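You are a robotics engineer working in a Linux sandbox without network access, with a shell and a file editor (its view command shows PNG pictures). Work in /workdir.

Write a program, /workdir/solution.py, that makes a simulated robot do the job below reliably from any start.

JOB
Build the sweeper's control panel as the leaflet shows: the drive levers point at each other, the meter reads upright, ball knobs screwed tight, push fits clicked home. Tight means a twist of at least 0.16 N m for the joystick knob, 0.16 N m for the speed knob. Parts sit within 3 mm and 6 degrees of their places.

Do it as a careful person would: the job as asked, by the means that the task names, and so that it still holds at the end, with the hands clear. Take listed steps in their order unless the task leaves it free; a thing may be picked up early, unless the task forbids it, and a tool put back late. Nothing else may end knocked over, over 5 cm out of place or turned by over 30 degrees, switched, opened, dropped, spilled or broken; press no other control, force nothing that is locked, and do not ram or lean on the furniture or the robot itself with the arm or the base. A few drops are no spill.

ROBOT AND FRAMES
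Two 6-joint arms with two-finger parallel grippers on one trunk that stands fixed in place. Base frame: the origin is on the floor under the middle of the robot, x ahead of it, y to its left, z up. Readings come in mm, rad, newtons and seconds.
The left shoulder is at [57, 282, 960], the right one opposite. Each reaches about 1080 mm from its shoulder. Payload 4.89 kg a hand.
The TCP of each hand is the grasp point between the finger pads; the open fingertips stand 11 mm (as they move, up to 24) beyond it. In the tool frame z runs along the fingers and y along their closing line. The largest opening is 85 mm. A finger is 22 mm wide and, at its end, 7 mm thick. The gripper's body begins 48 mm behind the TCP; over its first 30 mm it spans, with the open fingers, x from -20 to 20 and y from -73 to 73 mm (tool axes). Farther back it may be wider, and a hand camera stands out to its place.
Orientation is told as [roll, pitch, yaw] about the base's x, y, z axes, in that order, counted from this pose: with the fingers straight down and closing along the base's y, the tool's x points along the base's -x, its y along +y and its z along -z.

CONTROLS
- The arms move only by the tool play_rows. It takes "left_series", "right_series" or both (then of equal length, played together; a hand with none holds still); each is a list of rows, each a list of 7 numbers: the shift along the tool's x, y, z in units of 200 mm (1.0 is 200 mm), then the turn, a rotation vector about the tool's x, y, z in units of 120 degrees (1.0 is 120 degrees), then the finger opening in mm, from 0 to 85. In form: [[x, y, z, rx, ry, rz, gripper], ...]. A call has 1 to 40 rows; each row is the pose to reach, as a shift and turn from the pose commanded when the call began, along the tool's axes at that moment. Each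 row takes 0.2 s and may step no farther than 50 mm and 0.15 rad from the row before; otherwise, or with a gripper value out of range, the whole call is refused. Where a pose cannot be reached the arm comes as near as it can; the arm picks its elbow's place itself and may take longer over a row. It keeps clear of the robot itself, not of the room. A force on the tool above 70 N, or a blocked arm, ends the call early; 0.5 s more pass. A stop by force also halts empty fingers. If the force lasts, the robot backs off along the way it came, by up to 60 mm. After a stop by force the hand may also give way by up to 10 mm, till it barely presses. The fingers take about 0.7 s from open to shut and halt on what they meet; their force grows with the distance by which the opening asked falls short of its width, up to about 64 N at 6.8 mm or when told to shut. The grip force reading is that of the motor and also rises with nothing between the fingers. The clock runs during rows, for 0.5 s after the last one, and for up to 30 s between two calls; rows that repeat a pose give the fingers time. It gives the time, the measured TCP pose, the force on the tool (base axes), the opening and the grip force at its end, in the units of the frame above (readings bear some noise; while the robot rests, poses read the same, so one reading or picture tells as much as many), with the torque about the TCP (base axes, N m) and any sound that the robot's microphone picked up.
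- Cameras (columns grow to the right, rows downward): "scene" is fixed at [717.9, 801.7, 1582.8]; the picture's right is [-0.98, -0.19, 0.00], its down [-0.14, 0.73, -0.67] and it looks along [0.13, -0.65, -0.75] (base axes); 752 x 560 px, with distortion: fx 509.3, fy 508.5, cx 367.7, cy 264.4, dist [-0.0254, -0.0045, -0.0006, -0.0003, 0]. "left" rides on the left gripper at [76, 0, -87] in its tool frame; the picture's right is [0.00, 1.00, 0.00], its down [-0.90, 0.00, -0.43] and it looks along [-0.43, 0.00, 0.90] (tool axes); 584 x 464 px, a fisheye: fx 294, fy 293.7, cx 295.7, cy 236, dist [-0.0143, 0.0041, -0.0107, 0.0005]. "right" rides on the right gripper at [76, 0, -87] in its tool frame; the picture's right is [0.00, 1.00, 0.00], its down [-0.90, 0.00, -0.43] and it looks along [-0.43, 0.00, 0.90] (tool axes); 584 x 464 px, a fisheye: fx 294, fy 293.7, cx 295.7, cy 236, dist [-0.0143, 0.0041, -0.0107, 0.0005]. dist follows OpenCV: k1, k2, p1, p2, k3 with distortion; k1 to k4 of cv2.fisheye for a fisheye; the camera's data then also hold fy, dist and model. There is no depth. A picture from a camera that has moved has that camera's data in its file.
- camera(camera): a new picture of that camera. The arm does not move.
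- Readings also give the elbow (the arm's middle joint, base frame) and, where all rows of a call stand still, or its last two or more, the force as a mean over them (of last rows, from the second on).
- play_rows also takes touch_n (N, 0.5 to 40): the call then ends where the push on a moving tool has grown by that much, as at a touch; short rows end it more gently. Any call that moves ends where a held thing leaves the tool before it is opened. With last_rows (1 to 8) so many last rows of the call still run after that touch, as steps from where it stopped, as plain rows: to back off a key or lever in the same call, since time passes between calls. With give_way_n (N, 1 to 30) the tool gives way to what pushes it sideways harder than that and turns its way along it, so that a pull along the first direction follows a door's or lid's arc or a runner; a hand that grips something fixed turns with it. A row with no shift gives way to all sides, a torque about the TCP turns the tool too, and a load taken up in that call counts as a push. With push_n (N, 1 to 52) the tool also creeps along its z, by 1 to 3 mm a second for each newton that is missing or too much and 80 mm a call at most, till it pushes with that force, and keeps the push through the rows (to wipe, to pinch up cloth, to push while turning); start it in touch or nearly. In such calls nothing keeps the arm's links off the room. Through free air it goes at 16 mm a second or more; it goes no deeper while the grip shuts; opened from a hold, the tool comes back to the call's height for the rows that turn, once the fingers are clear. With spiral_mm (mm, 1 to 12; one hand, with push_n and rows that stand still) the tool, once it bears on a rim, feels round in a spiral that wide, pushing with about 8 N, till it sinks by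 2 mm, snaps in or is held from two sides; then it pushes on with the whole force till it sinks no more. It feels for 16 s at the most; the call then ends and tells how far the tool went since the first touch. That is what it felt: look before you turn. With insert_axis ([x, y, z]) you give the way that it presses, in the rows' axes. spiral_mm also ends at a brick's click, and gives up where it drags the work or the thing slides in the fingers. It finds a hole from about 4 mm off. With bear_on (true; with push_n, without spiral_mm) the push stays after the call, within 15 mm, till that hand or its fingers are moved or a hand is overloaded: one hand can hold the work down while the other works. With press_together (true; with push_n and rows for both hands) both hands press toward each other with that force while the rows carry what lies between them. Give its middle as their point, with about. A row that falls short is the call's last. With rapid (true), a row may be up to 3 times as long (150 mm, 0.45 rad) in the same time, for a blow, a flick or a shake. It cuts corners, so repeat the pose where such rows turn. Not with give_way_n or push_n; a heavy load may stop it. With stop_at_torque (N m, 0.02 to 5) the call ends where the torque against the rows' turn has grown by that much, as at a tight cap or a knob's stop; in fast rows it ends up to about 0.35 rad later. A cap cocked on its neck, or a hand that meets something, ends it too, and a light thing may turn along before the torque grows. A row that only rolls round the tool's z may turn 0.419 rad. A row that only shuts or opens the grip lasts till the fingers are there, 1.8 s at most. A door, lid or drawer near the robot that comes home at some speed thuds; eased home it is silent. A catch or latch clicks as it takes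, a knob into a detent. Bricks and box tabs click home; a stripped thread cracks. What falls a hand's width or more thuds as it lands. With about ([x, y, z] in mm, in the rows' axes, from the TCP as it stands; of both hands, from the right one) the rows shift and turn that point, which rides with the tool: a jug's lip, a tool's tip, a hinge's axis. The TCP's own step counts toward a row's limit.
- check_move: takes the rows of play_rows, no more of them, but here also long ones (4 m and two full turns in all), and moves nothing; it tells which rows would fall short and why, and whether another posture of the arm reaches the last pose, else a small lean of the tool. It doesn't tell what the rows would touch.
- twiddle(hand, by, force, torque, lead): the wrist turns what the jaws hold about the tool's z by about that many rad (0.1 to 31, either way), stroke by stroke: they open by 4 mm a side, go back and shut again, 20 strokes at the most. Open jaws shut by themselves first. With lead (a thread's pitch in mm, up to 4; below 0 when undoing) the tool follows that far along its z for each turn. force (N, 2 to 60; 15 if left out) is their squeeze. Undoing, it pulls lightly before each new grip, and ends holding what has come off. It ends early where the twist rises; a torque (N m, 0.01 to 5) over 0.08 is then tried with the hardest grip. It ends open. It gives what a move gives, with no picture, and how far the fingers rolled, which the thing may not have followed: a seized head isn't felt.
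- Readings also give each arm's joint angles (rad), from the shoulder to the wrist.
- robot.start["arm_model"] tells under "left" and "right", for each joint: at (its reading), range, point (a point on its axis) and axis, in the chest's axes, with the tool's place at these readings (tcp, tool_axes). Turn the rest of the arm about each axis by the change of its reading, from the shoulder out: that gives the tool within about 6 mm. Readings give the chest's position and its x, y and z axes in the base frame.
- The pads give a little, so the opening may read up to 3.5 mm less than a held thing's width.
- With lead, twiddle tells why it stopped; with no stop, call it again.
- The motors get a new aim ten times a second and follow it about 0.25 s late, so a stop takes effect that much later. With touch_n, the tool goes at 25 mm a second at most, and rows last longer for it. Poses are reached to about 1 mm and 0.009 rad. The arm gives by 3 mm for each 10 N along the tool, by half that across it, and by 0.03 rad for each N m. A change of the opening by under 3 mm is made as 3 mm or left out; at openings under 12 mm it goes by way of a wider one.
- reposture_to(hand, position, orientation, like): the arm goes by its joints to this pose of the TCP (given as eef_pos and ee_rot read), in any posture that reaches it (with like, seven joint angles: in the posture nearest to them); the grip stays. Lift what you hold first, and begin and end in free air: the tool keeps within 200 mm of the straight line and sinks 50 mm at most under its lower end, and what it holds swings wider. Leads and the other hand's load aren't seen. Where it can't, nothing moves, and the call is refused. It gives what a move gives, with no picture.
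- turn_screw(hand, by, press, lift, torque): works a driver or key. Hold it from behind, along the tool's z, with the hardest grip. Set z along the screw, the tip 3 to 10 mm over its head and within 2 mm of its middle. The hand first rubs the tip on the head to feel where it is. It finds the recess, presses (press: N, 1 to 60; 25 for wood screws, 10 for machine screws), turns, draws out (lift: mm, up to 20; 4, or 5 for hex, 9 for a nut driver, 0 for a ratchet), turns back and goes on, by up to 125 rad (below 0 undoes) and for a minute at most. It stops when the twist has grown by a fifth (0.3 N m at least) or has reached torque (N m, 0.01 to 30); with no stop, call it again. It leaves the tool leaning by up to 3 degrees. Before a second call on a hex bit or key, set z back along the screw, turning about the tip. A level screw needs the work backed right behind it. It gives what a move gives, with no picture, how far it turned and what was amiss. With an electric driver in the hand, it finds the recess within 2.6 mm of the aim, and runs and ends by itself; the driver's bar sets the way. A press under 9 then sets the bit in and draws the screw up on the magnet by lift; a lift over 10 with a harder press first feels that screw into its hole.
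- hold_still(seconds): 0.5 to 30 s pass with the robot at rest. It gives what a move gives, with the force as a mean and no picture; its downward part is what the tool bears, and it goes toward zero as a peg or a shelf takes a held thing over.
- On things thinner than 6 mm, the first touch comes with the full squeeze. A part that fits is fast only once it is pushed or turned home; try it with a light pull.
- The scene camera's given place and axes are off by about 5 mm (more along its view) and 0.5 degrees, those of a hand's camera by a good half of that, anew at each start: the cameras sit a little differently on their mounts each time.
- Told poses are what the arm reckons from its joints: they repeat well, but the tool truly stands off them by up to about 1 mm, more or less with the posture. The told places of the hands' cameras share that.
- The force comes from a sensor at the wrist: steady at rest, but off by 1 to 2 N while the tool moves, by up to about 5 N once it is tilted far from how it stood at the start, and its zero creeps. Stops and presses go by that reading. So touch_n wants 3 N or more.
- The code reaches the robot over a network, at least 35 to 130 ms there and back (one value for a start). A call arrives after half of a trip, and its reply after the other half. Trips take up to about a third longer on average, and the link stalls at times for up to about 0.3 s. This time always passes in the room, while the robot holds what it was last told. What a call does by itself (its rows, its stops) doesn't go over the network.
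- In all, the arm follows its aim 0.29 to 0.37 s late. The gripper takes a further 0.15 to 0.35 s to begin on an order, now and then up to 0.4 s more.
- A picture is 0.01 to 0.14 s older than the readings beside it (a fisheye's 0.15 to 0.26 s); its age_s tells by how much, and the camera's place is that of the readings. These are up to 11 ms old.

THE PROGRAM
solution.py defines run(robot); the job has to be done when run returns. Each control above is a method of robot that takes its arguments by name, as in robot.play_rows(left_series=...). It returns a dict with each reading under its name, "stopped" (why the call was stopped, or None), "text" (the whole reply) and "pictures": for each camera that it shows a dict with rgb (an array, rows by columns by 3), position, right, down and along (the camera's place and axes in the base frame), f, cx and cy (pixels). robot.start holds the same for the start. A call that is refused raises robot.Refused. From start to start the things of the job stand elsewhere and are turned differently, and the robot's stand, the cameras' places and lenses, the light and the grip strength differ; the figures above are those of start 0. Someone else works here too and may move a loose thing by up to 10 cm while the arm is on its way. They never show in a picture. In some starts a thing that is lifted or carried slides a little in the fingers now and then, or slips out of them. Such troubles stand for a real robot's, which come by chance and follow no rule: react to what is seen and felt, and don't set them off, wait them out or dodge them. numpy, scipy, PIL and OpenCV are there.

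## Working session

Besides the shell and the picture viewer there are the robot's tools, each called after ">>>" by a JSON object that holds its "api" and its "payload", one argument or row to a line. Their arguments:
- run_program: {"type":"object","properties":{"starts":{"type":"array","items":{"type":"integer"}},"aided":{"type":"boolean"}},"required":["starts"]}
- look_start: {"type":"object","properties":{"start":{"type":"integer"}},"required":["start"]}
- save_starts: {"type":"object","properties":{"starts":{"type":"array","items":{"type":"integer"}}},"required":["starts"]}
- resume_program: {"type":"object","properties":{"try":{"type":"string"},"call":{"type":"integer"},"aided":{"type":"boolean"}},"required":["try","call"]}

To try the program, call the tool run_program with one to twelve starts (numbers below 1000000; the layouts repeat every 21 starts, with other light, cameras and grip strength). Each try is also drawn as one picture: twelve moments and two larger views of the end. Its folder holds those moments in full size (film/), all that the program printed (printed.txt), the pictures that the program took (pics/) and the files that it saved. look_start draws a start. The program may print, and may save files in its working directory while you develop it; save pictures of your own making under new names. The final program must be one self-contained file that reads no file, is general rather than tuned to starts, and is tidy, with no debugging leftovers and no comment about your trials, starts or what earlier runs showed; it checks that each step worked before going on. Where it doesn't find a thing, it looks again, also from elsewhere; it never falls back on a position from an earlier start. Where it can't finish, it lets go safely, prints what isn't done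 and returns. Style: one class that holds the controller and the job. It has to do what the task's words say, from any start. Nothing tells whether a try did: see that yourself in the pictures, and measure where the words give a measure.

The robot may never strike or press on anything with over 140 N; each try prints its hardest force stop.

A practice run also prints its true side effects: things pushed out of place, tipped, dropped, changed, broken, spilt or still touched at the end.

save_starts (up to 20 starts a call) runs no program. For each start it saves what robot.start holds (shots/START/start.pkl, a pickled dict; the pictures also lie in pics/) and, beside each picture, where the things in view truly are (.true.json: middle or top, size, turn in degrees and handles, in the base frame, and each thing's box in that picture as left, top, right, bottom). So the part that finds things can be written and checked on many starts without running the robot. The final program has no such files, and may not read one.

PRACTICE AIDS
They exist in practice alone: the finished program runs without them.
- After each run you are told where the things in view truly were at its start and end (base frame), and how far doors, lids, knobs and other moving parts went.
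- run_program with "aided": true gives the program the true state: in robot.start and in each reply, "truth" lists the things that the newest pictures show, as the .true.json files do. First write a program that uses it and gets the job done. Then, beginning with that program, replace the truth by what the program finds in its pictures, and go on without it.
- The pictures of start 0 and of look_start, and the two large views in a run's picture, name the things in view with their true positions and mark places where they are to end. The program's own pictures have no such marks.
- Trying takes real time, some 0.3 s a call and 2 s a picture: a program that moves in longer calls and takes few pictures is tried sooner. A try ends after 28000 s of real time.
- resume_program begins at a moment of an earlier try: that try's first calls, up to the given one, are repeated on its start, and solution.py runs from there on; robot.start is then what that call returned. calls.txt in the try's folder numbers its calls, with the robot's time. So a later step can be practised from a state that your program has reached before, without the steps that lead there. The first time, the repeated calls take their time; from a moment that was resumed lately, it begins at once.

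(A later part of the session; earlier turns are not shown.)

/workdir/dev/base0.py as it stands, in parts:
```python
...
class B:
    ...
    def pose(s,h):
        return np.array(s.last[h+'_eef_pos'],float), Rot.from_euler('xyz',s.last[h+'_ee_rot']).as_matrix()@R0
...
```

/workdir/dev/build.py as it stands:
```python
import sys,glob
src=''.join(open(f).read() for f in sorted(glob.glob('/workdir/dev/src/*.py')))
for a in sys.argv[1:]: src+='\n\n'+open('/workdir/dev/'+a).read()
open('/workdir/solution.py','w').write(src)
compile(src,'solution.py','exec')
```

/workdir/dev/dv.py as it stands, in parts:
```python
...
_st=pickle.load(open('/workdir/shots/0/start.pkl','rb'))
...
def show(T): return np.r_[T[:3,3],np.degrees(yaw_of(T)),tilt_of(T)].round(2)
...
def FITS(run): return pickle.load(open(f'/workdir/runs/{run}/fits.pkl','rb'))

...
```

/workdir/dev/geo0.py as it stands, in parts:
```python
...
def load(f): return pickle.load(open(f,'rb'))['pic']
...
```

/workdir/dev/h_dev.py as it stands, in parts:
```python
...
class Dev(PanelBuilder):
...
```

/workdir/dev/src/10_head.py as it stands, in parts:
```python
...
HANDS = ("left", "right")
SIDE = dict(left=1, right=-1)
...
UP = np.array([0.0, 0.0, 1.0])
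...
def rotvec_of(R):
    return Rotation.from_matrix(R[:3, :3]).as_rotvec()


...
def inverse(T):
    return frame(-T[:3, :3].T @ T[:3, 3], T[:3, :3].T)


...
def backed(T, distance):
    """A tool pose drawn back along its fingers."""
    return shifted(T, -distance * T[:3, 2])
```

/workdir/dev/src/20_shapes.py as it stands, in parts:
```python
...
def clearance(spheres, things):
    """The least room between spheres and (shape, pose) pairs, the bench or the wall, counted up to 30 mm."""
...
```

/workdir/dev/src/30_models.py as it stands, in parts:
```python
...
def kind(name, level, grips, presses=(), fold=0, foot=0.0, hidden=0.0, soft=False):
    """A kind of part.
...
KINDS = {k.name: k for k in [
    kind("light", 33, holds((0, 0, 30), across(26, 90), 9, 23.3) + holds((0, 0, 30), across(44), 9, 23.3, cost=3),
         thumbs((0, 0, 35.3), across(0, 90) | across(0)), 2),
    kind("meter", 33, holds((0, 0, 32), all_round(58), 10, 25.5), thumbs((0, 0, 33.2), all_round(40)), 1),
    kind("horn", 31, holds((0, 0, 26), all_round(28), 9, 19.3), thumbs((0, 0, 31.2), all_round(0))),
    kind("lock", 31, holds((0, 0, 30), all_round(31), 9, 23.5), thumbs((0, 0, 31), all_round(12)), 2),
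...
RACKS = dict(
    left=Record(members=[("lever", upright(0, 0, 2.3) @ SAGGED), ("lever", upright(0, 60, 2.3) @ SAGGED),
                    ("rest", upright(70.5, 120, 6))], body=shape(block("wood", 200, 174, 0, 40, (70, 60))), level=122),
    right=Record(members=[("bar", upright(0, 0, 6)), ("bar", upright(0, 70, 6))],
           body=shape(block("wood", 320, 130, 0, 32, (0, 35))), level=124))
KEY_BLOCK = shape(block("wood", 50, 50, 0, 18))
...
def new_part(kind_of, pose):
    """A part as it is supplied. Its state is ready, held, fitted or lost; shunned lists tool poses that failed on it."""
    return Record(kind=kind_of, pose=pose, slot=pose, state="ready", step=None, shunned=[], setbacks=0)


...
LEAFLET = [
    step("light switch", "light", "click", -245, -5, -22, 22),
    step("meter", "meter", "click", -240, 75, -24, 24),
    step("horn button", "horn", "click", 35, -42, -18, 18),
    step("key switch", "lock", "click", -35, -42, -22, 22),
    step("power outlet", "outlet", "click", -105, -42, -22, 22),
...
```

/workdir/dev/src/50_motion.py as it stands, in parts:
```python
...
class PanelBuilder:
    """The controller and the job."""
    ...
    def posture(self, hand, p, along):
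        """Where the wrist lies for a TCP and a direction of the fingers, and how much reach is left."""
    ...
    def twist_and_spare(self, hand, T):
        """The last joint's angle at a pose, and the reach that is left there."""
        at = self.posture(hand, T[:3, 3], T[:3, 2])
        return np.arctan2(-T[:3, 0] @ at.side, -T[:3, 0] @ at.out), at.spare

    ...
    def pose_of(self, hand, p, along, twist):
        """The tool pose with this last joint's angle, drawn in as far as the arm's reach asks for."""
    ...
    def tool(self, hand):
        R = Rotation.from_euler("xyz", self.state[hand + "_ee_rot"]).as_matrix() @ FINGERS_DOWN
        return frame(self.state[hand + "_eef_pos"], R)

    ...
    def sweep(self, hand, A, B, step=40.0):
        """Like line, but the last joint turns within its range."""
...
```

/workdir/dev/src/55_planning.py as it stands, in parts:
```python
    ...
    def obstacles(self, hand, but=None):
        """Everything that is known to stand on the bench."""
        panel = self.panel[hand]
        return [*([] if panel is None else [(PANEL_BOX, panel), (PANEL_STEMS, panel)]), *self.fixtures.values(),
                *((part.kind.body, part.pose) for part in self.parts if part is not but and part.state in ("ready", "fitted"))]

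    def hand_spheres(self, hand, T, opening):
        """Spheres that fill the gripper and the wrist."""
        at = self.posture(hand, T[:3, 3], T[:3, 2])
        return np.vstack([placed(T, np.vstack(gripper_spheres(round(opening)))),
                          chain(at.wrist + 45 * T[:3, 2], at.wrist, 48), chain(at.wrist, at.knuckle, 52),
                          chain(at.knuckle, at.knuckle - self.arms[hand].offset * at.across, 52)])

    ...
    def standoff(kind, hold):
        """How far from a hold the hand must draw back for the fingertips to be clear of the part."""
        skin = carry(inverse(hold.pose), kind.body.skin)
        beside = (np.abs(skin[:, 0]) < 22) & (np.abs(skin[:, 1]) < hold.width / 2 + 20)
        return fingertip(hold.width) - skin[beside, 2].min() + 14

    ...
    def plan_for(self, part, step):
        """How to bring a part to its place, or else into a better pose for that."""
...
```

```bash
cd /workdir; grep -n -E '^==|TROUBLE|limit|blocked|forced|drops' runs/021_start23/log.txt | cut -c1-200 | awk '{k=substr($0,index($0," "),60); if(k!=p) print; p=k}' | head -90
```

```text
1:drops {'front grab bar': [0.8907190792120219], 'hand rest': [0.1293837604307898], 'back grab bar': [0.42557475323230676], 'ignition key': [0.11297247013876924], 'joystick boot': [0.29962294059054567
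4:== light switch 34 65
12:== meter 53 106
20:== horn button 73 140
28:== key switch 90 175
36:== power outlet 106 208
48:== ignition key 136 267
51: TROUBLE advance Trouble('it slipped out of the fingers')
102:== outlet cover 290 668
110:== joystick boot 308 708
114: TROUBLE advance Trouble('it slipped out of the fingers')
174: TROUBLE advance Trouble('it is not where it was')
208: TROUBLE do_step Trouble(Trouble('it is not where it was'))
209:== left seal 698 2108
216:== right seal 711 2132
224:== speed knob 728 2164
234:== joystick knob 745 2374
244:== brake handle 762 2580
252:== broom knob 779 2619
260:== review
265:== right drive lever 806 2681
276:== left drive lever 826 2727
285:== hand rest 848 2776
289: TROUBLE advance Trouble('it slipped out of the fingers')
293: TROUBLE advance Trouble('no hold suits it as it lies')
326: TROUBLE do_step Trouble(Trouble('no hold suits it as it lies'))
327:== back grab bar 912 2963
330: TROUBLE advance Trouble('it slipped out of the fingers')
344: TROUBLE advance Trouble('the right arm did not get through: it fell short')
346: TROUBLE set_aside Trouble('the right arm did not get through: it fell short')
352: [966 3162s] play [857.2 -445.6 963.7] F [6.3 -19.3 11.4] w 68.0 g 0.0 right hand out of reach, approached as far as the arm can: row 1 (row 1: the arm would meet the robot's body; short by 6.0 mm
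353: TROUBLE advance Trouble('the right arm did not get through: stopped in row 2 (right hand): the force on the tool passed its limit at 328 N (the readings are from after the stop); the commanded po
355: [967 3177s] play [1053 -334.7 779.9] F [2.4 -1.7 8.6] w 48.3 g 0.1 row 19 (right): the force on the tool passed its limit at 72 N (the readings are from after the stop)
356: TROUBLE advance Trouble('the right arm did not get through: stopped in row 19 (right hand): the force on the tool passed its limit at 72 N (the readings are from after the stop); the commanded po
361: TROUBLE advance Trouble('no hold suits it as it lies')
373: TROUBLE advance Trouble('the right arm did not get through: it fell short')
375: TROUBLE set_aside Trouble('the right arm did not get through: it fell short')
383: TROUBLE advance Trouble('it is not where it was')
390: TROUBLE advance Trouble('the right arm did not get through: it fell short')
392: TROUBLE set_aside Trouble('the right arm did not get through: it fell short')
394: TROUBLE release Refused('row 1 steps farther than a row can; nothing moved')
406: TROUBLE back_off Trouble('it slipped out of the fingers')
407: TROUBLE do_step Trouble(Trouble('the right arm did not get through: it fell short'))
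408:== front grab bar 1050 3528
410: [1051 3530s] play [880.1 -484.4 989.2] F [28.1 -29.4 -72.5] w 57.1 g 0.1 row 4 (right): the force on the tool passed its limit at 708 N (the readings are from after the stop)
411: TROUBLE advance Trouble('the right arm did not get through: stopped in row 4 (right hand): the force on the tool passed its limit at 708 N (the readings are from after the stop); the commanded po
413: [1052 3536s] play [957.6 -567.5 863 ] F [7.7 -1.1 -10.9] w 85.3 g 0.1 right hand out of reach, approached as far as the arm can: row 1 (row 1: joint 3, 5 at its end (1 is at the shoulder); short 
414: TROUBLE advance Trouble('the right arm did not get through: stopped in row 2 (right hand): the arm was blocked (forearm on something outside); the commanded pose is now the measured one')
416: [1053 3537s] play [960.6 -569 860.4] F [-4.9 -0.1 -0.4] w 85.3 g 0.1 right hand out of reach, approached as far as the arm can: row 1 (row 1: the arm would meet the robot's body; short by 9.0 mm 
417: TROUBLE advance Trouble('the right arm did not get through: stopped in row 1 (right hand): the arm was blocked (forearm on something outside); the commanded pose is now the measured one')
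419: [1054 3538s] play [960.6 -569.3 860.1] F [-5.3 0 -0.4] w 85.3 g 0.1 the right forearm leant on something, up to 5 N | hardest press of base, trunk or arm so far: 260 N | row 2 (right): the arm wa
420: TROUBLE advance Trouble('the right arm did not get through: stopped in row 2 (right hand): the arm was blocked (forearm on something outside); the commanded pose is now the measured one')
422: [1055 3539s] play [961.3 -569.2 859.2] F [-5.2 0 -0.3] w 85.3 g 0.1 hardest press of base, trunk or arm so far: 260 N | row 2 (right): the arm was blocked (arm near the robot's body)
423: TROUBLE advance Trouble("the right arm did not get through: stopped in row 2 (right hand): the arm was blocked (arm near the robot's body); the commanded pose is now the measured one")
425: [1056 3540s] play [961.6 -569.2 858.7] F [-5.2 -0.3 -0.4] w 85.3 g 0.0 hardest press of base, trunk or arm so far: 260 N | row 2 (right): the arm was blocked (arm near the robot's body)
426: TROUBLE advance Trouble("the right arm did not get through: stopped in row 2 (right hand): the arm was blocked (arm near the robot's body); the commanded pose is now the measured one")
428: [1057 3542s] play [961.8 -568.9 858.2] F [-5.2 -0.1 -0.5] w 85.3 g 0.0 right hand out of reach, approached as far as the arm can: row 2 (row 2: the arm would meet the robot's body; short by 9.0 m
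429: TROUBLE advance Trouble("the right arm did not get through: stopped in row 2 (right hand): the arm was blocked (arm near the robot's body); the commanded pose is now the measured one")
431: [1058 3542s] play [962.1 -568.8 857.7] F [-4.9 -0.4 -0.1] w 85.3 g 0.0 right hand out of reach, approached as far as the arm can: row 2 (row 2: the arm would meet the robot's body; short by 9.0 m
432: TROUBLE advance Trouble("the right arm did not get through: stopped in row 2 (right hand): the arm was blocked (arm near the robot's body); the commanded pose is now the measured one")
434: [1059 3544s] play [962.5 -568.7 856.8] F [-5.1 0.2 -0.1] w 85.3 g 0.2 right hand out of reach, approached as far as the arm can: row 2 (row 2: the arm would meet the robot's body; short by 9.0 mm
435: TROUBLE advance Trouble("the right arm did not get through: stopped in row 2 (right hand): the arm was blocked (arm near the robot's body); the commanded pose is now the measured one")
437: [1060 3545s] play [962.9 -568.6 856.5] F [-4.8 0.3 -0.1] w 85.3 g 0.0 hardest press of base, trunk or arm so far: 260 N | row 2 (right): the arm was blocked (arm near the robot's body)
438: TROUBLE advance Trouble("the right arm did not get through: stopped in row 2 (right hand): the arm was blocked (arm near the robot's body); the commanded pose is now the measured one")
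439: TROUBLE do_step Trouble(Trouble("the right arm did not get through: stopped in row 2 (right hand): the arm was blocked (arm near the robot's body); the commanded pose is now the measured one"))
440:== review
441: [1061 3546s] play [963.2 -568.6 855.6] F [-4.4 -0.5 -0.8] w 85.3 g 0.0 hardest press of base, trunk or arm so far: 260 N | row 1 (right): the arm was blocked (arm near the robot's body)
442: TROUBLE review Trouble("the right arm did not get through: stopped in row 1 (right hand): the arm was blocked (arm near the robot's body); the commanded pose is now the measured one")
443: [1062 3547s] play [963.5 -568.3 855.4] F [-5.2 0.1 -0.7] w 85.3 g 0.1 hardest press of base, trunk or arm so far: 260 N | row 2 (right): the arm was blocked (arm near the robot's body)
```

```bash
cd /workdir; sed -n 327,412p runs/021_start23/log.txt | cut -c1-330 | grep -v '^ seek'
```

```text
== back grab bar 912 2963
 plan right part [1038.9 -243.4 756 -92.1 0 ] tool [1033.5 -293.2 882.5] z [4.2 -0.2 -9.1] w20 pt(50, 0, 118.7) -> GOAL [939.7 68.7 763 -88.6 0 ] depth 27 cost 24 cpu 1.2
 measure v283 d=[0.1 1.3 0 0.6 -0.2 -0.1] n245 s 0.87 a 0.93 
 TROUBLE advance Trouble('it slipped out of the fingers')
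 lying v[284, 285, 286] at [973.2 -55.2 790 ] reach 306: [962.3 -172 803.5 -90.4 98.1] mid [1026.3 -172.4 794.4] merit 0.79 s 0.81 n282 cpu 12
 found [962.3 -172 803.5 -90.4 98.1]
 plan right part [962.3 -172 803.5 -90.4 98.1] tool [1025.5 -307.4 814.4] z [3.4 -0 -9.4] w20 pt(135, 0, 70) -> via [804 -487.7 760.5 -120 90 ] depth 0.0 cost 26 cpu 7.3
 measure v287 d=[-0.1 0.1 -0.7 0 -0 -0 ] n167 s 0.90 a 0.95 
 inhand v288 d=[0.2 0.3 -0.2 -0.1 -0.1 -0.1] n153 s 0.04 w 21.6 tilt 29 views 1
 [939 3055s] play touch=3.5 [1.2 -0.6 0.9 -0.4 0.2 -0.5] F [-0.5 0.8 -1 ] w 21.6 g 44.5 row 3 (right): touch
 lying v[289, 290, 291] at [860 -520 760.5] reach 306: [799.2 -487.8 759.3 -118.9 88.9] mid [855.7 -519 760.5] merit 0.91 s 0.77 n572 cpu 10
 found [799.2 -487.8 759.3 -118.9 88.9]
 plan right part [799.2 -487.8 759.3 -118.9 88.9] tool [901.4 -548.2 781.6] z [0.8 1.5 -9.8] w20 pt(0, 0, 118.7) -> via [800 -400 750 180 0] depth 0.0 cost 14 cpu 1.5
 measure v292 d=[-0.2 0 0.2 0 -0.1 0 ] n307 s 0.78 a 0.95 
 [959 3150s] play [808.3 -399.4 978.5] F [-4.5 -0.4 -3 ] w 21.2 g 43.9 right hand out of reach, approached as far as the arm can: row 15 (row 15: joint 5 at its end (1 is at the shoulder); short by 3.0 mm and 0.052 rad)
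 TROUBLE advance Trouble('the right arm did not get through: it fell short')
 [960 3152s] play [808.4 -399.8 978.7] F [-4.7 -0.3 -3.1] w 21.2 g 43.6 right hand out of reach, approached as far as the arm can: row 6 (row 6: the arm would meet the robot's body; short by 3.0 mm and 0.035 rad)
 TROUBLE set_aside Trouble('the right arm did not get through: it fell short')
 [961 3155s] play touch=4 [808.6 -399.6 931.7] F [-4.3 -0.2 -3.1] w 21.2 g 43.2 row 12 (right): touch
 [962 3157s] play [807.6 -399.5 932.1] F [-4.6 0 -0.5] w 28.3 g 0.0 heard: thud
 [963 3158s] play touch=12 [808.3 -397.5 932 ] F [-4.4 -0.2 -0.9] w 28.3 g 0.1 right hand out of reach, approached as far as the arm can: row 2 (row 2: the arm would meet the robot's body; short by 7.0 mm and 0.0 rad)
 [965 3160s] play touch=12 [808.3 -397.6 932 ] F [-4.3 -0.3 -0.7] w 28.3 g 0.0 right hand out of reach, approached as far as the arm can: row 1 (row 1: the arm would meet the robot's body; short by 4.0 mm and 0.0 rad)
 [966 3162s] play [857.2 -445.6 963.7] F [6.3 -19.3 11.4] w 68.0 g 0.0 right hand out of reach, approached as far as the arm can: row 1 (row 1: the arm would meet the robot's body; short by 6.0 mm and 0.07 rad) | row 2 (right): the force on the tool passed its limit at 328 N (the readings are from after the stop)
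 TROUBLE advance Trouble('the right arm did not get through: stopped in row 2 (right hand): the force on the tool passed its limit at 328 N (the readings are from after the stop); the commanded pose is now the measured one')
 plan right part [1108.9 -245.9 756 -92.1 0 ] tool [1102 -245.7 879.8] z [8 -0.3 -6 ] w20 pt(0, 0, 118.7) -> via [800 -400 750 -150 0] depth 0.0 cost 17 cpu 5.7
 [967 3177s] play [1053 -334.7 779.9] F [2.4 -1.7 8.6] w 48.3 g 0.1 row 19 (right): the force on the tool passed its limit at 72 N (the readings are from after the stop)
 TROUBLE advance Trouble('the right arm did not get through: stopped in row 19 (right hand): the force on the tool passed its limit at 72 N (the readings are from after the stop); the commanded pose is now the measured one')
 lying v[293, 294, 295] at [1108.9 -245.9 790 ] reach 306: [1180.8 -187.9 749.7 80.7 2.6] mid [1179.7 -185.2 814.3] merit 0.35 s 0.37 n482 cpu 12
 lying v[296, 297, 298] at [1179.7 -185.2 814.3] reach 161: [1281.5 -170.3 790.4 -107.5 62.8] mid [1229.3 -146.3 819.9] merit 0.48 s 0.51 n322 cpu 9
 found [1281.5 -170.3 790.4 -107.5 62.8]
 TROUBLE advance Trouble('no hold suits it as it lies')
 lying v[299, 300, 301] at [1229.3 -146.3 790 ] reach 306: [1431.7 -146.4 762 97.4 91.4] mid [1367.7 -154.8 760.4] merit 0.40 s 0.36 n286 cpu 10
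 lying v[299, 300, 301] at [1367.7 -154.8 760.4] reach 161: [1198.5 -185 762.5 -81.5 91.9] mid [1262.3 -175.4 760.4] merit 0.38 s 0.37 n342 cpu 9
 found [1198.5 -185 762.5 -81.5 91.9]
 TROUBLE advance Trouble('no hold suits it as it lies')
 lying v[302, 303, 304] at [855 -406.2 790 ] reach 306: [918 -383.7 760.9 155.6 90.3] mid [891.3 -442.6 760.5] merit 0.91 s 0.77 n485 cpu 9
 found [918 -383.7 760.9 155.6 90.3]
 plan right part [918 -383.7 760.9 155.6 90.3] tool [865.7 -490.3 781.1] z [1.6 -0.7 -9.8] w20 pt(0, 0, 118.7) -> via [800 -400 750 180 0] depth 0.0 cost 13 cpu 2.1
 measure v305 d=[-0.8 -0 0.1 -0 0 0 ] n309 s 0.85 a 0.99 
 [1011 3370s] play [817.7 -412.4 978.5] F [-3.9 -0.2 -3.6] w 21.2 g 44.4 right hand out of reach, approached as far as the arm can: row 4 (row 4: the arm would meet the robot's body; short by 3.0 mm and 0.052 rad)
 TROUBLE advance Trouble('the right arm did not get through: it fell short')
 [1012 3375s] play [817.7 -412.4 978.5] F [-4.2 0.1 -4 ] w 21.2 g 43.8 right hand out of reach, approached as far as the arm can: row 13 (row 13: the arm would meet the robot's body; short by 3.0 mm and 0.052 rad)
 TROUBLE set_aside Trouble('the right arm did not get through: it fell short')
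 [1013 3380s] play touch=4 [817.5 -413.7 878.9] F [-3.8 0.1 -4 ] w 21.2 g 44.5 row 22 (right): touch
 [1014 3381s] play [817.8 -412.8 879.3] F [-3.6 0.2 -1.2] w 28.3 g 0.0 heard: thud
 lying v[306, 307, 308] at [874.8 -421.8 790 ] reach 306: [966.3 -472.6 760.7 96.3 90 ] mid [902 -479.6 760.6] merit 0.95 s 0.80 n472 cpu 12
 found [966.3 -472.6 760.7 96.3 90 ]
 plan right part [966.3 -472.6 760.7 96.3 90 ] tool [847.8 -481.9 781.3] z [0.2 -1.7 -9.8] w20 pt(0, 0, 118.7) -> via [800 -400 750 180 0] depth 0.0 cost 12 cpu 1.9
 measure v309 d=[1 0 2.9 0 -0.8 -0 ] n301 s 0.14 a 0.16 
 TROUBLE advance Trouble('it is not where it was')
 lying v[310, 311, 312] at [902 -479.6 760.6] reach 306: [944.1 -519.6 760.7 97.4 90 ] mid [880 -527.9 760.7] merit 0.90 s 0.76 n547 cpu 14
 found [944.1 -519.6 760.7 97.4 90 ]
 plan right part [944.1 -519.6 760.7 97.4 90 ] tool [825.9 -531.2 781.3] z [0.2 -1.7 -9.8] w20 pt(0, 0, 118.7) -> via [800 -400 750 180 0] depth 0.0 cost 12 cpu 3.4
 measure v313 d=[-0.7 -0 0.2 0 -0 -0 ] n300 s 0.82 a 0.99 
 [1047 3522s] play [804.3 -424.8 978.7] F [-4.4 0.5 -3.5] w 21.2 g 45.0 right hand out of reach, approached as far as the arm can: row 4 (row 4: the arm would meet the robot's body; short by 3.0 mm and 0.035 rad)
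 TROUBLE advance Trouble('the right arm did not get through: it fell short')
 [1048 3525s] play [804.3 -424.8 978.7] F [-4.1 0.2 -3.5] w 21.2 g 44.5 right hand out of reach, approached as far as the arm can: row 7 (row 7: the arm would meet the robot's body; short by 3.0 mm and 0.017 rad)
 TROUBLE set_aside Trouble('the right arm did not get through: it fell short')
 [1049 3526s] play touch=4 [804.4 -425.1 974.7] F [-4.1 0.4 -3.8] w 21.2 g 44.7 right hand out of reach, approached as far as the arm can: row 2 (row 2: the arm would meet the robot's body; short by 6.0 mm and 0.0 rad)
 TROUBLE release Refused('row 1 steps farther than a row can; nothing moved')
 File "solution.py", line 2080, in call
 r=super().call(control,**a); self.calls+=1
 File "solution.py", line 1097, in call
 reply = getattr(self.robot, control)(**arguments)
 ~~~~~~~~~~~~^^

 [1050 3528s] play [804.1 -425 975.5] F [-3.7 0.6 -0.6] w 30.4 g 0.1 heard: thud, thud
 TROUBLE back_off Trouble('it slipped out of the fingers')
 TROUBLE do_step Trouble(Trouble('the right arm did not get through: it fell short'))
== front grab bar 1050 3528
 [1051 3530s] play [880.1 -484.4 989.2] F [28.1 -29.4 -72.5] w 57.1 g 0.1 row 4 (right): the force on the tool passed its limit at 708 N (the readings are from after the stop)
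 TROUBLE advance Trouble('the right arm did not get through: stopped in row 4 (right hand): the force on the tool passed its limit at 708 N (the readings are from after the stop); the commanded pose is now the measured one')
```

```bash
cd /workdir/dev; export OMP_NUM_THREADS=1; python - <<'E'
from dv import *
for h in HANDS:
    m=_st['arm_model'][h]
    for i in range(7): print(h,i,m['at'][i],m['range'][i],m['point'][i],m['axis'][i])
    print(m['tcp'],m['tool_axes'])
b=PanelBuilder(Record(start=_st)); print(b.arms)
E
sed -n 1,3p /workdir/runs/021_start23/calls.txt; grep -h -o 'row [0-9]*: [a-z][^;]*; short' /workdir/runs/0*/log.txt | sed 's/row [0-9]*: //' | sort | uniq -c | sort -rn | head
```

```text
1 2.9 s play_rows
2 5.7 s play_rows
3 5.8 s camera
     15 joint 3 at its end (1 is at the shoulder); short
     13 the arm would meet the robot's body; short
      1 joint 5 at its end (1 is at the shoulder); short
      1 joint 3, 5 at its end (1 is at the shoulder); shortTraceback (most recent call last):
  File "<stdin>", line 3, in <module>
NameError: name '_st' is not defined
```

```bash
cd /workdir; grep -n -E '^==' runs/021_start24/log.txt | tail -6; awk '/== back grab bar/{p=1} p' runs/021_start24/log.txt | cut -c1-260 | grep -v '^ seek' | head -44
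```

```text
194:== right drive lever 500 1542
202:== left drive lever 520 1592
211:== hand rest 538 1632
219:== back grab bar 553 1673
248:== front grab bar 621 1908
307:== review
== back grab bar 553 1673
 plan right part [994.4 -221.5 756 -89.4 0 ] tool [992.7 -271.5 883 ] z [2.6 0 -9.7] w20 pt(50, 0, 118.7) -> GOAL [890.4 62.3 763 -85.4 0 ] depth 27 cost 21 cpu 1.9
 measure v127 d=[0.4 0.7 0 0 -0.5 -0.3] n230 s 0.92 a 0.97 
 TROUBLE advance Trouble('it slipped out of the fingers')
 lying v[128, 129, 130] at [884.6 60.8 790 ] reach 306: [1067.3 60.3 856.7 91 134.6] mid [1021.7 53.8 811.4] merit 0.88 s 0.90 n359 cpu 13
 found [1067.3 60.3 856.7 91 134.6]
 TROUBLE advance Trouble('no hold suits it as it lies')
 lying v[131, 132, 133] at [1021.7 53.8 790 ] reach 306: [1065.5 59.5 858.7 -88.8 135.7] mid [1020.8 53 812.5] merit 0.81 s 0.83 n508 cpu 15
 found [1065.5 59.5 858.7 -88.8 135.7]
 TROUBLE advance Trouble('no hold suits it as it lies')
 plan right part [1064.4 -220.8 756 -89.4 0 ] tool [1060.6 -270.8 882.1] z [5 0 -8.7] w20 pt(50, 0, 118.7) -> GOAL [890.4 62.3 763 -85.4 0 ] depth 27 cost 26 cpu 1.1
 measure v134 d=[-0.4 5.7 0.1 3.4 -0.2 -0.6] n263 s 0.32 a 0.72 
 TROUBLE advance Trouble('it is not where it was')
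 lying v[135, 136, 137] at [1064.4 -220.8 790 ] reach 306: [1062.7 -220.4 756.5 -89.7 7.5] mid [1071.1 -220.3 820.5] merit 0.70 s 0.77 n524 cpu 15
 found [1062.7 -220.4 756.5 -89.7 7.5]
 plan right part [1062.7 -220.4 756.5 -89.7 7.5] tool [1071.3 -221.8 879.1] z [8 1.8 -5.8] w20 pt(0, 0, 118.7) -> via [800 -400 750 180 0] depth 0.0 cost 18 cpu 9.6
 measure v138 d=[-0.9 0.5 0 0.5 0 -0.2] n302 s 0.90 a 0.93 
 [597 1857s] play [798.8 -393.6 894.9] F [-3 -1.9 0.6] w 21.2 g 44.4 heard: thud
 inhand v139 d=[0.2 0.9 -0.1 0.1 0 -0 ] n165 s 0.97 w 21.2 tilt 62 views 1
 [600 1859s] play touch=3.5 [0.2 -0.3 0 -0.1 -0.1 -0.2] F [-3.5 -1.1 1.7] w 21.2 g 44.4 row 4 (right): touch
 plan right part [800 -400 750 180 0] tool [850 -402.2 877 ] z [0 2.6 -9.7] w20 pt(-50, 0, 118.7) -> GOAL [890.4 62.3 763 94.6 0 ] depth 27 cost 23 cpu 4.2
 measure v140 d=[1.1 0.4 0 0.2 -0.4 -0 ] n288 s 0.92 a 0.98 
 inhand v141 d=[0.1 0.4 0.3 0 -0.1 0 ] n216 s 0.97 w 21.2 tilt 16 views 1
 [616 1900s] play touch=5 [0.5 0.1 0.3 0 -0 -0 ] F [-1 1.4 -0.3] w 21.2 g 42.7 row 9 (right): touch
 [618 1902s] play [1 -0.2 -0.6 -0.3 -0.2 -0 ] F [-8.6 -2.4 18.2] w 21.2 g 42.9 heard: snap
 push (46, 1.0) 18
== front grab bar 621 1908
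 lying v[142, 143, 144] at [1020.8 53 790 ] reach 306: [1109.7 55.3 773.9 -89.7 89.8] mid [1045.1 55 774.2] merit 0.79 s 0.81 n362 cpu 12
 found [1109.7 55.3 773.9 -89.7 89.8]
 plan left part [1109.7 55.3 773.9 -89.7 89.8] tool [985.7 130.8 780.3] z [3.4 -1 -9.4] w20 pt(-75, 0, 118.7) -> GOAL [721.1 50.7 763 95.1 0 ] depth 27 cost 84 cpu 4.7
 [629 1947s] play [974.8 134.6 845.8] F [0.9 1.2 0.2] w 36.4 g 0.0 row 21 (left): the force on the tool passed its limit at 70 N (the readings are from after the stop)
 TROUBLE advance Trouble('the left arm did not get through: stopped in row 21 (left hand): the force on the tool passed its limit at 70 N (the readings are from after the stop); the commanded pose is now the measured one')
 lying v[145, 146, 147] at [1045.1 55 774.2] reach 306: [1109.6 55.2 774.4 -89.8 89.8] mid [1045 55 774.7] merit 0.81 s 0.82 n575 cpu 9
 found [1109.6 55.2 774.4 -89.8 89.8]
 plan left part [1109.6 55.2 774.4 -89.8 89.8] tool [985.6 130.8 780.7] z [3.4 -1 -9.4] w20 pt(-75, 0, 118.7) -> GOAL [721.1 50.7 763 95.1 0 ] depth 27 cost 84 cpu 2.9
 TROUBLE advance Trouble('the left arm did not get through: it fell short')
 [640 1981s] play touch=12 [978.1 136.1 830.2] F [0.7 0.9 0.5] w 36.0 g 0.0 row 3 (left): touch
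 lying v[148, 149, 150] at [1045 55 774.7] reach 306: [1109.8 55.3 774.7 90.2 89.9] mid [1045.2 55.1 774.8] merit 0.81 s 0.82 n575 cpu 11
 found [1109.8 55.3 774.7 90.2 89.9]
 plan left part [1109.8 55.3 774.7 90.2 89.9] tool [986.2 110.8 781.9] z [3.2 -4.3 -8.4] w20 pt(50, 0, 118.7) -> GOAL [721.1 50.7 763 -84.9 0 ] depth 27 cost 100 cpu 5.1
 measure v151 d=[0 -0 -0.4 0 0 -0 ] n303 s 0.81 a 0.96 
 TROUBLE advance Trouble('there is no free way for the left hand')
 TROUBLE set_aside Trouble('there is no free way for the left hand')
 [653 2022s] play touch=4 [986.7 110.4 781.5] F [1 1.7 -0.5] w 21.2 g 42.9 row 5 (left): touch
```

```bash
cd /workdir/dev; export OMP_NUM_THREADS=1; cat >> dv.py <<'E'

ST=_st
def rebuild(run,n):
    """builder in the state of view n"""
    d=pickle.load(open(f'/workdir/runs/{run}/v{n:03d}.pkl','rb')); b=PanelBuilder(Record(start=ST))
    b.panel={h:d['panel'] for h in HANDS}
    b.fixtures={k:((KEY_BLOCK if k=='key' else RACKS[k].body),T) for k,T in d['fixtures'].items()}
    for k,X,s in d['parts']:
        b.parts.append(new_part(KINDS[k],X)); b.parts[-1].state=s if s!='held' else 'lost'
    b.d=d; return b
E
python - <<'E'
from dv import *
for h in HANDS[:1]:
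    m=ST['arm_model'][h]
    for i in range(7): print(h,i,m['at'][i],m['range'][i],m['point'][i],m['axis'][i])
    print(m['tcp'],m['tool_axes'])
m=ST['arm_model']['right']; print(m['range'],m['point'][0])
b=rebuild('021_start24',145); print(b.arms)
p=[q for q in b.parts if q.kind.name=='bar']; print([(q.state,show(q.pose)) for q in p])
part=[q for q in p if q.state!='fitted'][0]; part.pose=[f for f in FITS('021_start24') if f[0]=='lying' and f[2][0]==142][0][3]; part.state='ready'
pl=b.plan_for(part,LEAFLET[-1]); T=part.pose@pl.hold.pose; print(T, b.standoff(part.kind,pl.hold), b.twist_and_spare('left',T))
for d in range(0,120,15): print(d,clearance(b.hand_spheres('left',backed(T,d),36),b.obstacles('left',part)))
E
```

```text
left 0 0.01937 [-2.96706, 2.96706] [60.0, 420.0, 0.0] [0.0, 0.0, -1.0]
left 1 0.31643 [-1.65806, 1.95477] [57.3, 282.0, 0.0] [0.0194, 0.9998, 0.0]
left 2 0.0 [0.0, 0.0] [57.3, 282.0, 0.0] [0.0, 0.0, 0.0]
left 3 1.55753 [0.03491, 2.86234] [192.1, 410.4, 403.9] [0.0194, 0.9998, 0.0]
left 4 1.87326 [-1.15192, 4.76475] [566.1, 403.2, 286.9] [-0.0194, -0.9998, 0.0]
left 5 1.57115 [-2.96706, 2.96706] [563.7, 276.2, 286.9] [0.9998, -0.0194, -0.0006]
left 6 0.01972 [-3.05433, 3.05433] [663.6, 274.3, 186.8] [0.0006, -0.0003, 1.0]
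[663.5, 274.4, 44.8] [[-1.0, -0.0004, 0.0006], [-0.0004, 1.0, 0.0003], [-0.0006, 0.0003, -1.0]]
[[-2.96706, 2.96706], [-1.65806, 1.95477], [0.0, 0.0], [0.03491, 2.86234], [-1.15192, 4.76475], [-2.96706, 2.96706], [-3.05433, 3.05433]] [60.0, -420.0, 0.0]
{'left': namespace(base=array([ 60.2, 420.1, 960. ]), offset=np.float64(-133.93276001091405), span=np.float64(816.9409881544988), hand=np.float64(242.03958000000014), knuckle=np.float64(99.96278345386762), twist=3.05433), 'right': namespace(base=array([  60.2, -419.9,  960. ]), offset=np.float64(133.97010635207258), span=np.float64(817.0364621551278), hand=np.float64(242.0094600000001), knuckle=np.float64(99.90343804345765), twist=3.05433)}
[('lost', array([1109.72,   55.26,  773.89,  -89.73,   89.76])), ('fitted', array([889.94,  62.51, 763.  ,  94.66,   0.  ]))]
[[  0.    -0.94   0.34 985.75]
 [ -0.99  -0.04  -0.1  130.75]
 [  0.1   -0.34  -0.94 780.3 ]
 [  0.     0.     0.     1.  ]] 34.38068005405302 (np.float64(1.7548187979173366), np.float64(36.07831997546805))
0 2.3745595791764345
15 6.549763791562171
30 6.842925558930418
45 -6.049369059865171
60 -16.398087862131916
75 -10.245129725036733
90 -5.558011932743327
105 -0.046909640395817576
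```

```bash
cd /workdir; f(){ awk -v s="== $2" 'index($0,"== ")==1{p=(index($0,s)==1)} p' runs/$1/log.txt | grep -v '^ seek' | cut -c1-${4:-200} | head -${3:-14}; }; f 021_start21 'key switch' 10; f 021_start21 'power outlet' 9; f 021_start21 'right seal' 24 150; f 021_start21 'speed' 9;  f 021_start21 'joystick knob' 12; f 021_start21 'right drive' 24;  f 021_start21 'hand rest' 24
```

```text
== key switch 91 173
 plan right part [646.8 -414.1 750 -90 0 ] tool [646.8 -414.1 797.3] z [0 0 -10] w31 pt(0, 0, 30) -> GOAL [790.7 38 768 -86.9 0 ] depth 22 cost 2 cpu 0.2
 measure v23 d=[0.9 1 0 0 0 4.1] n75 s 0.71 a 0.97 
 [99 189s] play [724.7 -169.3 888.7] F [-0.6 -0.9 -0.2] w 47.7 g 0.0 heard: thud
 TROUBLE advance Trouble('it slipped out of the fingers')
 lying v[24, 25, 26] at [724.6 -169.4 790 ] reach 176: [719.9 -269.9 793.6 108.4 149.7] mid [712.2 -268.3 780.2] merit 0.26 s 0.26 n129 cpu 8
 lying v[27, 28, 29, 30] at [712.2 -268.3 780.2] reach 31: [715 -282.3 778.8 -100.6 128.1] mid [712 -270.4 769.2] merit 0.22 s 0.23 n244 cpu 9
 lying v[31, 32, 33] at [710 -260 775] reach 176: [707.7 -268.8 781.1 -129.7 179.9] mid [707.7 -268.8 765.5] merit 0.24 s 0.22 n136 cpu 8
 lying v[34, 35, 36, 37] at [707.7 -268.8 765.5] reach 31: [711.7 -268.3 781.1 -0.9 179.9] mid [711.7 -268.3 765.6] merit 0.21 s 0.20 n245 cpu 9
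 lying v[38, 39, 40] at [710 0 775] reach 176: [590.8 134.3 781.1 40.5 179.9] mid [590.8 134.2 765.6] merit 0.15 s 0.13 n116 cpu 9
== power outlet 403 1160
 plan right part [814.6 -365.3 750 -90 0 ] tool [814.6 -365.3 797 ] z [0 0 -10] w34 pt(0, 0, 29) -> GOAL [786.8 107.9 768 -56.9 0 ] depth 22 cost 0 cpu 0.2
 measure v170 d=[0.1 0.2 0 0 0 0 ] n137 s 0.75 a 0.95 
 [411 1196s] play [792.7 -78.4 967.7] F [0 -0.8 0 ] w 25.3 g 0.0 heard: thud | row 25 (right): the held thing left the tool
 TROUBLE advance Trouble('it slipped out of the fingers')
 lying v[171, 172, 173] at [792.8 -78.3 790 ] reach 177: [726.2 -259.1 763.6 87.7 81.2] mid [712.1 -263.7 765.9] merit 0.24 s 0.26 n115 cpu 13
 lying v[174, 175, 176, 177] at [712.1 -263.7 765.9] reach 32: [697.9 -274 767 -107.8 97.4] mid [712.5 -270.8 765.1] merit 0.18 s 0.24 n391 cpu 14
 lying v[178, 179, 180] at [710 0 775] reach 177: [605.2 -62.4 783 1.2 141.6] mid [597.2 -57.6 771.2] merit 0.12 s 0.14 n189 cpu 11
 lying v[181, 182, 183] at [940 0 775] reach 177: [1074.8 72.4 763.6 -94.7 81.3] mid [1089.2 76.4 765.9] merit 0.32 s 0.30 n163 cpu 13
== right seal 1267 3336
 plan left part [764.3 425.6 750 -113.5 0 ] tool [769.9 441.9 778.5] z [0.6 -0.3 -10 ] w7.3 pt(-17.2, 0, 9) -> GOAL [843.1 -93.4 790 -86.3 0 ] depth 7
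 measure v361 d=[0 0.5 0 0 0 -0.2] n195 s 0.90 a 0.95 
 TROUBLE advance Trouble('it slipped out of the fingers')
 lying v[362, 363, 364] at [816.5 72.1 790 ] reach 189: [812.4 128.4 798.1 81.9 12.8] mid [813.1 129.4 803.3] merit 0.87 s 0.91 n398 cpu 7
 found [812.4 128.4 798.1 81.9 12.8]
 plan left part [812.4 128.4 798.1 81.9 12.8] tool [815.1 132 819.7] z [-1.2 -1.6 -9.8] w57.6 pt(0, 0, 5) -> via [740 400 750 30 0] depth 0.0 cost 14 
 measure v365 d=[0.3 -0.3 0.1 -0 0 0 ] n202 s 0.91 a 0.99 
 inhand v366 d=[0.8 1.2 -0.3 -0 0.5 1 ] n216 s 0.68 w 52.8 tilt 2 views 1
 [1291 3391s] play touch=3.5 [0.4 -0.1 1.3 -0.2 -0.1 -0.1] F [-0.2 -0.6 0 ] w 52.8 g 19.1 row 3 (left): touch
 plan left part [740 400 750 30 0] tool [754.2 409.8 778.5] z [0.3 -0.6 -10 ] w7.3 pt(17.2, 0, 9) -> GOAL [843.1 -93.4 790 93.7 0 ] depth 7 cost 16 cp
 measure v367 d=[0.1 -1.5 0 0 0 -0.4] n192 s 0.87 a 0.97 
 inhand v368 d=[0.6 -0.8 0.7 0.1 -0.1 0.1] n148 s 0.93 w 7.0 tilt 4 views 1
 [1305 3418s] play touch=5 [-0.2 -0.2 6.3 -0 -0.1 0.1] F [-0.5 -0.5 -0.5] w 7.0 g 54.1 row 3 (left): touch
 [1306 3419s] play touch=9 [-0.1 -0.1 5.4 -0 -0.1 0.1] F [-0.4 -1 0.4] w 7.0 g 54.6 row 3 (left): touch
 [1307 3425s] play push_=10 spira=4 [0.3 0.9 5.4 -0.8 0.5 -0.8] F [1.1 -1 0.9] w 7.0 g 54.8 the left went: [-1.1, 0.5, 0.1] | row 3 (left): sank
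 [1308 3426s] play touch=9 [0.3 0.8 5.4 -0.8 0.5 -0.9] F [0.7 -1 0.9] w 7.0 g 54.5 row 3 (left): touch
 [1309 3443s] play push_=10 spira=6 [-0.6 -0 5.3 0.2 0.6 -0.7] F [-8.3 5.7 10.5] w 7.0 g 55.3 the left went: [1.3, -0.7, -0.2]
 [1310 3445s] play touch=9 [-0.7 -0 5.3 0.2 0.7 -0.7] F [-1.2 0.1 2 ] w 7.0 g 54.6 row 3 (left): touch
 inhand v369 d=[0.1 0.2 0.2 0 -0.1 0.1] n146 s 0.85 w 7.0 tilt 4 views 1
 [1315 3450s] play touch=5 [-0.3 -0 6.7 -0.1 -0 -0.1] F [-0.5 -0.6 -0.2] w 7.0 g 55.0 row 4 (left): touch
 [1316 3452s] play touch=9 [-0 0.3 5.4 0.4 0.1 -0.1] F [-0.8 -0.6 0.8] w 7.0 g 54.7 row 3 (left): touch
 [1317 3457s] play push_=10 spira=4 [0.3 0.8 5.6 0 0.9 -0 ] F [0 -0.8 -0.2] w 7.0 g 54.1 the left went: [-0.6, 0.8, 0.0] | row 3 (left): sank
 [1318 3458s] play touch=9 [0.3 0.8 5.6 0 0.9 -0 ] F [-0.4 -0.5 0.8] w 7.0 g 54.5 row 3 (left): touch
== speed knob 1333 3514
 plan right part [881.7 -436.1 750 -90 0 ] tool [881.2 -436 778.5] z [0.3 -0.1 -10 ] w29 pt(0, 0, 12.5) -> GOAL [928.4 -154.8 830 -71.9 0 ] depth 12 cost 4 cpu 0.4
 measure v372 d=[-0.1 -0.1 0 0 0 0 ] n58 s 0.98 a 1.00 
 [1341 3537s] play [919.7 -206.8 903.2] F [-0.7 -1.6 -0.3] w 44.5 g 0.1 heard: thud
 TROUBLE advance Trouble('it slipped out of the fingers')
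 lying v[373, 374, 375] at [920.3 -206.8 790 ] reach 175: [924.1 -257.2 802.7 55.3 90.4] mid [912.9 -249.5 802.6] merit 0.78 s 0.82 n128 cpu 10
 lying v[376, 377, 378, 379] at [912.9 -249.5 802.6] reach 30: [925.7 -254.7 802.2 71 87.6] mid [913 -249.9 802.8] merit 0.72 s 0.74 n216 cpu 10
 found [914 -250.3 790.3 0 0 ]
 plan right part [914 -250.3 790.3 0 0 ] tool [913.5 -250.4 818.7] z [0.3 0.1 -10 ] w29 pt(0, 0, 12.5) -> GOAL [928.4 -154.8 830 3.1 0 ] depth 12 cost 4 cpu 0.3
== joystick knob 1374 3793
 plan right part [874.8 -375.9 750 -90 0 ] tool [874.8 -375.9 779.5] z [0 0 -10] w34 pt(0, 0, 15) -> GOAL [835.4 -194.9 876 -71.9 0 ] depth 12 cost 1 cpu 0.1
 measure v383 d=[-0.4 0.1 0 0 0 0 ] n66 s 0.85 a 0.91 
 [1378 3799s] play touch=8 [876.1 -375.1 803.2] F [-0.6 -1.9 1.8] w 50.9 g 0.2 row 7 (right): touch
 TROUBLE advance Trouble('the fingers met something on their way to it')
 lying v[384, 385, 386] at [874.9 -375.5 766 ] reach 177: [876.3 -378.8 781.3 -4.9 168 ] mid [874.5 -376 765.7] merit 0.79 s 0.69 n138 cpu 9
 lying v[387, 388, 389, 390] at [874.5 -376 765.7] reach 32: [873.9 -379 781 -54.8 168 ] mid [874.9 -375.9 765.4] merit 0.81 s 0.71 n248 cpu 12
 found [874.9 -376 751.4 0 0 ]
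 plan right part [874.9 -376 751.4 0 0 ] tool [874.9 -376 780.9] z [0 0 -10] w34 pt(0, 0, 15) -> GOAL [835.4 -194.9 876 3.1 0 ] depth 12 cost 1 cpu 0.2
 measure v391 d=[-0.9 0.4 0 0 0 0 ] n66 s 0.78 a 0.91 
 [1400 3866s] play touch=8 [874 -375.3 795.7] F [-0.8 -1.4 -0.3] w 50.6 g 0.0 row 9 (right): touch
 TROUBLE advance Trouble('the fingers met something on their way to it')
== right drive lever 1483 4234
 plan left part [873.2 530.9 752.3 -85.3 2 ] tool [874.3 518.6 869.2] z [-0.2 2.9 -9.6] w20 pt(6, 0, 109) -> GOAL [843.1 -93.4 759 93.7 0 ] depth 38 cost 48 cpu 1.7
 measure v410 d=[0.6 0.3 0 0.1 -0.5 0.1] n158 s 0.94 a 0.87 
 TROUBLE advance Trouble('it slipped out of the fingers')
 lying v[411, 412, 413] at [894.9 122.5 790 ] reach 243: [922.9 81.3 822.4 79.9 123.4] mid [1002.6 136.9 790 ] merit 0.69 s 0.72 n247 cpu 11
 found [922.9 81.3 822.4 79.9 123.4]
 TROUBLE advance Trouble('no hold suits it as it lies')
 lying v[414, 415, 416] at [1002.6 136.9 790 ] reach 243: [923.7 81.3 822.8 79.6 123.7] mid [1003.4 136.4 789.7] merit 0.69 s 0.71 n317 cpu 12
 found [923.7 81.3 822.8 79.6 123.7]
 TROUBLE advance Trouble('no hold suits it as it lies')
 plan left part [933 535.8 752.3 -85.3 2 ] tool [934.1 523.6 869.2] z [-0.2 2.9 -9.6] w20 pt(6, 0, 109) -> GOAL [843.1 -93.4 759 93.7 0 ] depth 38 cost 44 cpu 1.4
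 measure v417 d=[-3.9 -1.4 -0.2 1.1 -1.5 2.5] n170 s 0.26 a 0.82 
 TROUBLE advance Trouble('it is not where it was')
 lying v[418, 419, 420] at [938.2 473.4 790 ] reach 243: [952.4 688.3 853.5 10.3 105.1] mid [1013.5 618.2 810.5] merit 0.25 s 0.28 n215 cpu 11
 lying v[421, 422, 423] at [1013.5 618.2 810.5] reach 98: [933.4 639 753.4 -92.3 2.3] mid [933 576.6 834.6] merit 0.60 s 0.67 n319 cpu 10
 found [933.4 639 753.4 -92.3 2.3]
 plan left part [933.4 639 753.4 -92.3 2.3] tool [935.9 626.9 870.3] z [-0.1 2.9 -9.6] w20 pt(6, 0, 109) -> GOAL [843.1 -93.4 759 93.7 0 ] depth 38 cost 45 cpu 1.3
 measure v424 d=[-0.8 -0.2 -0 0.2 0 0.1] n156 s 0.94 a 0.94 
 inhand v425 d=[-1.6 -0.2 0.1 0 0.4 -0.9] n38 s 0.62 w 21.1 tilt 15 views 1
 inhand v426 d=[2 -2.6 0.1 -1.2 -0.7 -1.1] n90 s 0.80 w 21.1 tilt 15 views 2 MOVED
 [1537 4431s] play touch=5 [0.2 -0.7 0.4 -0.1 -0.3 0.3] F [-1 -0.7 -4 ] w 21.1 g 50.5 row 12 (left): touch
 [1538 4432s] play touch=8 [0.7 -0.6 0.3 0 -0.4 0.3] F [-1.5 -0.4 -1.7] w 21.1 g 51.3 row 3 (left): touch
 push (12, 8.0) 11
 after v427 d=[0.4 0.1 -2.1 -0.1 -0.1 -0 ] n136 s 0.91 
== hand rest 1586 4647
 plan left part [998.7 470.5 756 -85.3 0 ] tool [996.4 470.3 864.1] z [2.6 0.2 -9.7] w18 pt(0, 0, 99.7) -> GOAL [764.8 -198.6 762 -86.3 0 ] depth 28 cost 11 cpu 0.1
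 measure v449 d=[-2.4 -1.7 0 1.1 -0.7 1.3] n183 s 0.07 a 0.37 
 TROUBLE advance Trouble('it is not where it was')
 lying v[450, 451, 452] at [998.7 470.5 790 ] reach 222: [1070.3 676.7 784.5 35.8 44 ] mid [1107.4 668.8 823.9] merit 0.22 s 0.28 n138 cpu 12
 lying v[453, 454, 455] at [1107.4 668.8 823.9] reach 77: [1026 631.3 836.8 -120.3 127.1] mid [1029.8 587.9 803.8] merit 0.14 s 0.17 n259 cpu 12
 lying v[456, 457, 458] at [940 520 775] reach 222: [1093.2 276.3 798 -68.9 103.6] mid [1140.9 299.6 785.2] merit 0.36 s 0.47 n74 cpu 11
 lying v[459, 460, 461] at [1140.9 299.6 785.2] reach 77: [1138.5 245.4 787.9 -21.6 84.1] mid [1161.8 294.5 793.5] merit 0.22 s 0.30 n268 cpu 11
 lying v[462, 463, 464] at [1050 620 775] reach 222: [991.5 566.4 750.1 85.1 1.8] mid [993.2 566.4 804.8] merit 0.28 s 0.28 n355 cpu 11
 lying v[465, 466, 467] at [993.2 566.4 804.8] reach 77: [994 652.7 852.9 36.4 107 ] mid [1001.9 601.1 837 ] merit 0.25 s 0.29 n341 cpu 12
 lying v[468, 469, 470] at [940 260 775] reach 222: [1122.5 194.9 784.7 -32.3 104.2] mid [1092.7 151.1 771.3] merit 0.29 s 0.33 n228 cpu 10
 lying v[471, 472, 473] at [1092.7 151.1 771.3] reach 77: [985.1 144.8 837.8 -97.9 139.3] mid [1020.2 151.2 796.3] merit 0.28 s 0.32 n372 cpu 13
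 lying v[474, 475, 476] at [710 520 775] reach 222: [842.6 694.9 799.7 37 59.4] mid [889.7 692.9 827.5] merit 0.26 s 0.31 n94 cpu 11
 lying v[477, 478, 479] at [889.7 692.9 827.5] reach 77: [972.3 637.1 750 -52.7 0.1] mid [972.3 637.1 804.7] merit 0.15 s 0.18 n268 cpu 8
 lying v[480, 481, 482] at [710 260 775] reach 222: [904.5 516.3 819.8 -167.1 55.3] mid [923.5 475.5 851 ] merit 0.30 s 0.47 n67 cpu 9
 lying v[483, 484, 485] at [923.5 475.5 851 ] reach 77: [973.2 593.9 875.8 47.7 117.8] mid [994.3 550.4 850.3] merit 0.19 s 0.24 n249 cpu 9
 lying v[486, 487, 488] at [940 0 775] reach 222: [960.7 136.8 829 69 132.7] mid [1000.1 128.9 791.9] merit 0.28 s 0.30 n267 cpu 9
 lying v[489, 490, 491] at [1000.1 128.9 791.9] reach 77: [950.3 133 828.8 -108.7 127.1] mid [993.1 124.8 795.9] merit 0.30 s 0.35 n340 cpu 9
 lying v[492, 493, 494] at [710 0 775] reach 222: [620.6 179.9 788.7 -115.2 31.9] mid [605.3 155.4 835.1] merit 0.16 s 0.18 n162 cpu 10
 lying v[495, 496, 497] at [605.3 155.4 835.1] reach 77: [687.6 233.6 750 -81.9 0.5] mid [688 233.7 804.7] merit 0.08 s 0.09 n238 cpu 9
 lying v[498, 499, 500] at [940 -260 775] reach 222: [730.9 -190.7 792.1 -143.1 14.6] mid [719.4 -183.1 845 ] merit 0.26 s 0.30 n85 cpu 13
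 lying v[501, 502, 503] at [719.4 -183.1 845 ] reach 77: [622.1 -69.6 795.5 -119.7 54.4] mid [645.6 -107.3 827.4] merit 0.12 s 0.17 n294 cpu 12
 lying v[504, 505, 506] at [710 -260 775] reach 222: [606.6 -51.5 780.4 -111.3 36.8] mid [598.1 -83.1 824.2] merit 0.15 s 0.17 n153 cpu 12
 lying v[507, 508, 509] at [598.1 -83.1 824.2] reach 77: [653.5 -169.7 800.4 77.8 84.2] mid [599.3 -165 805.9] merit 0.10 s 0.13 n317 cpu 11
```

```bash
cd /workdir/dev; cat > h_exp8.py <<'E'
def run(robot):
    b=Dev(robot); res=[]
    for h in HANDS:
        s=SIDE[h]; A=b.tool(h)
        for p in ((720,s*400,900),(800,0,880)):
            p=np.array(p,float)
            for phi in (-60,-45,-25,0,30,60,90,105):
                for psi in range(-75,76,15):
                    al=np.array([0,0,-1.])
                    for _ in range(4):
                        at=b.posture(h,p,al); f,q=np.radians([phi,psi]); al=np.cos(q)*(np.sin(f)*at.ahead-np.cos(f)*UP)+np.sin(q)*s*at.across
                    B=b.pose_of(h,p,al,np.radians(-165)); path=b.sweep(h,A,B); path=path[::-1][::max(1,len(path)//14+1)][::-1][1:]; k=len(path)
                    path+=[b.pose_of(h,p,al,np.radians(t)) for t in range(-150,166,15)]
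                    rows=[[*map(float,S[:3,3]/200),*map(float,rotvec_of(S)/np.radians(120)),85] for S in [inverse(A)@T for T in path]]
                    try: t=robot.check_move(**{h+'_series':rows})['text']
                    except robot.Refused as e: t='REF '+str(e)
                    res.append((h,p,phi,psi,k,b.posture(h,p,al).spare,t))
    pickle.dump(res,open('res.pkl','wb')); print(len(res),res[40][-1][:300],res[0][-1][:600])
E
python build.py h_dev.py h_exp8.py
```

```text
(no output)
```

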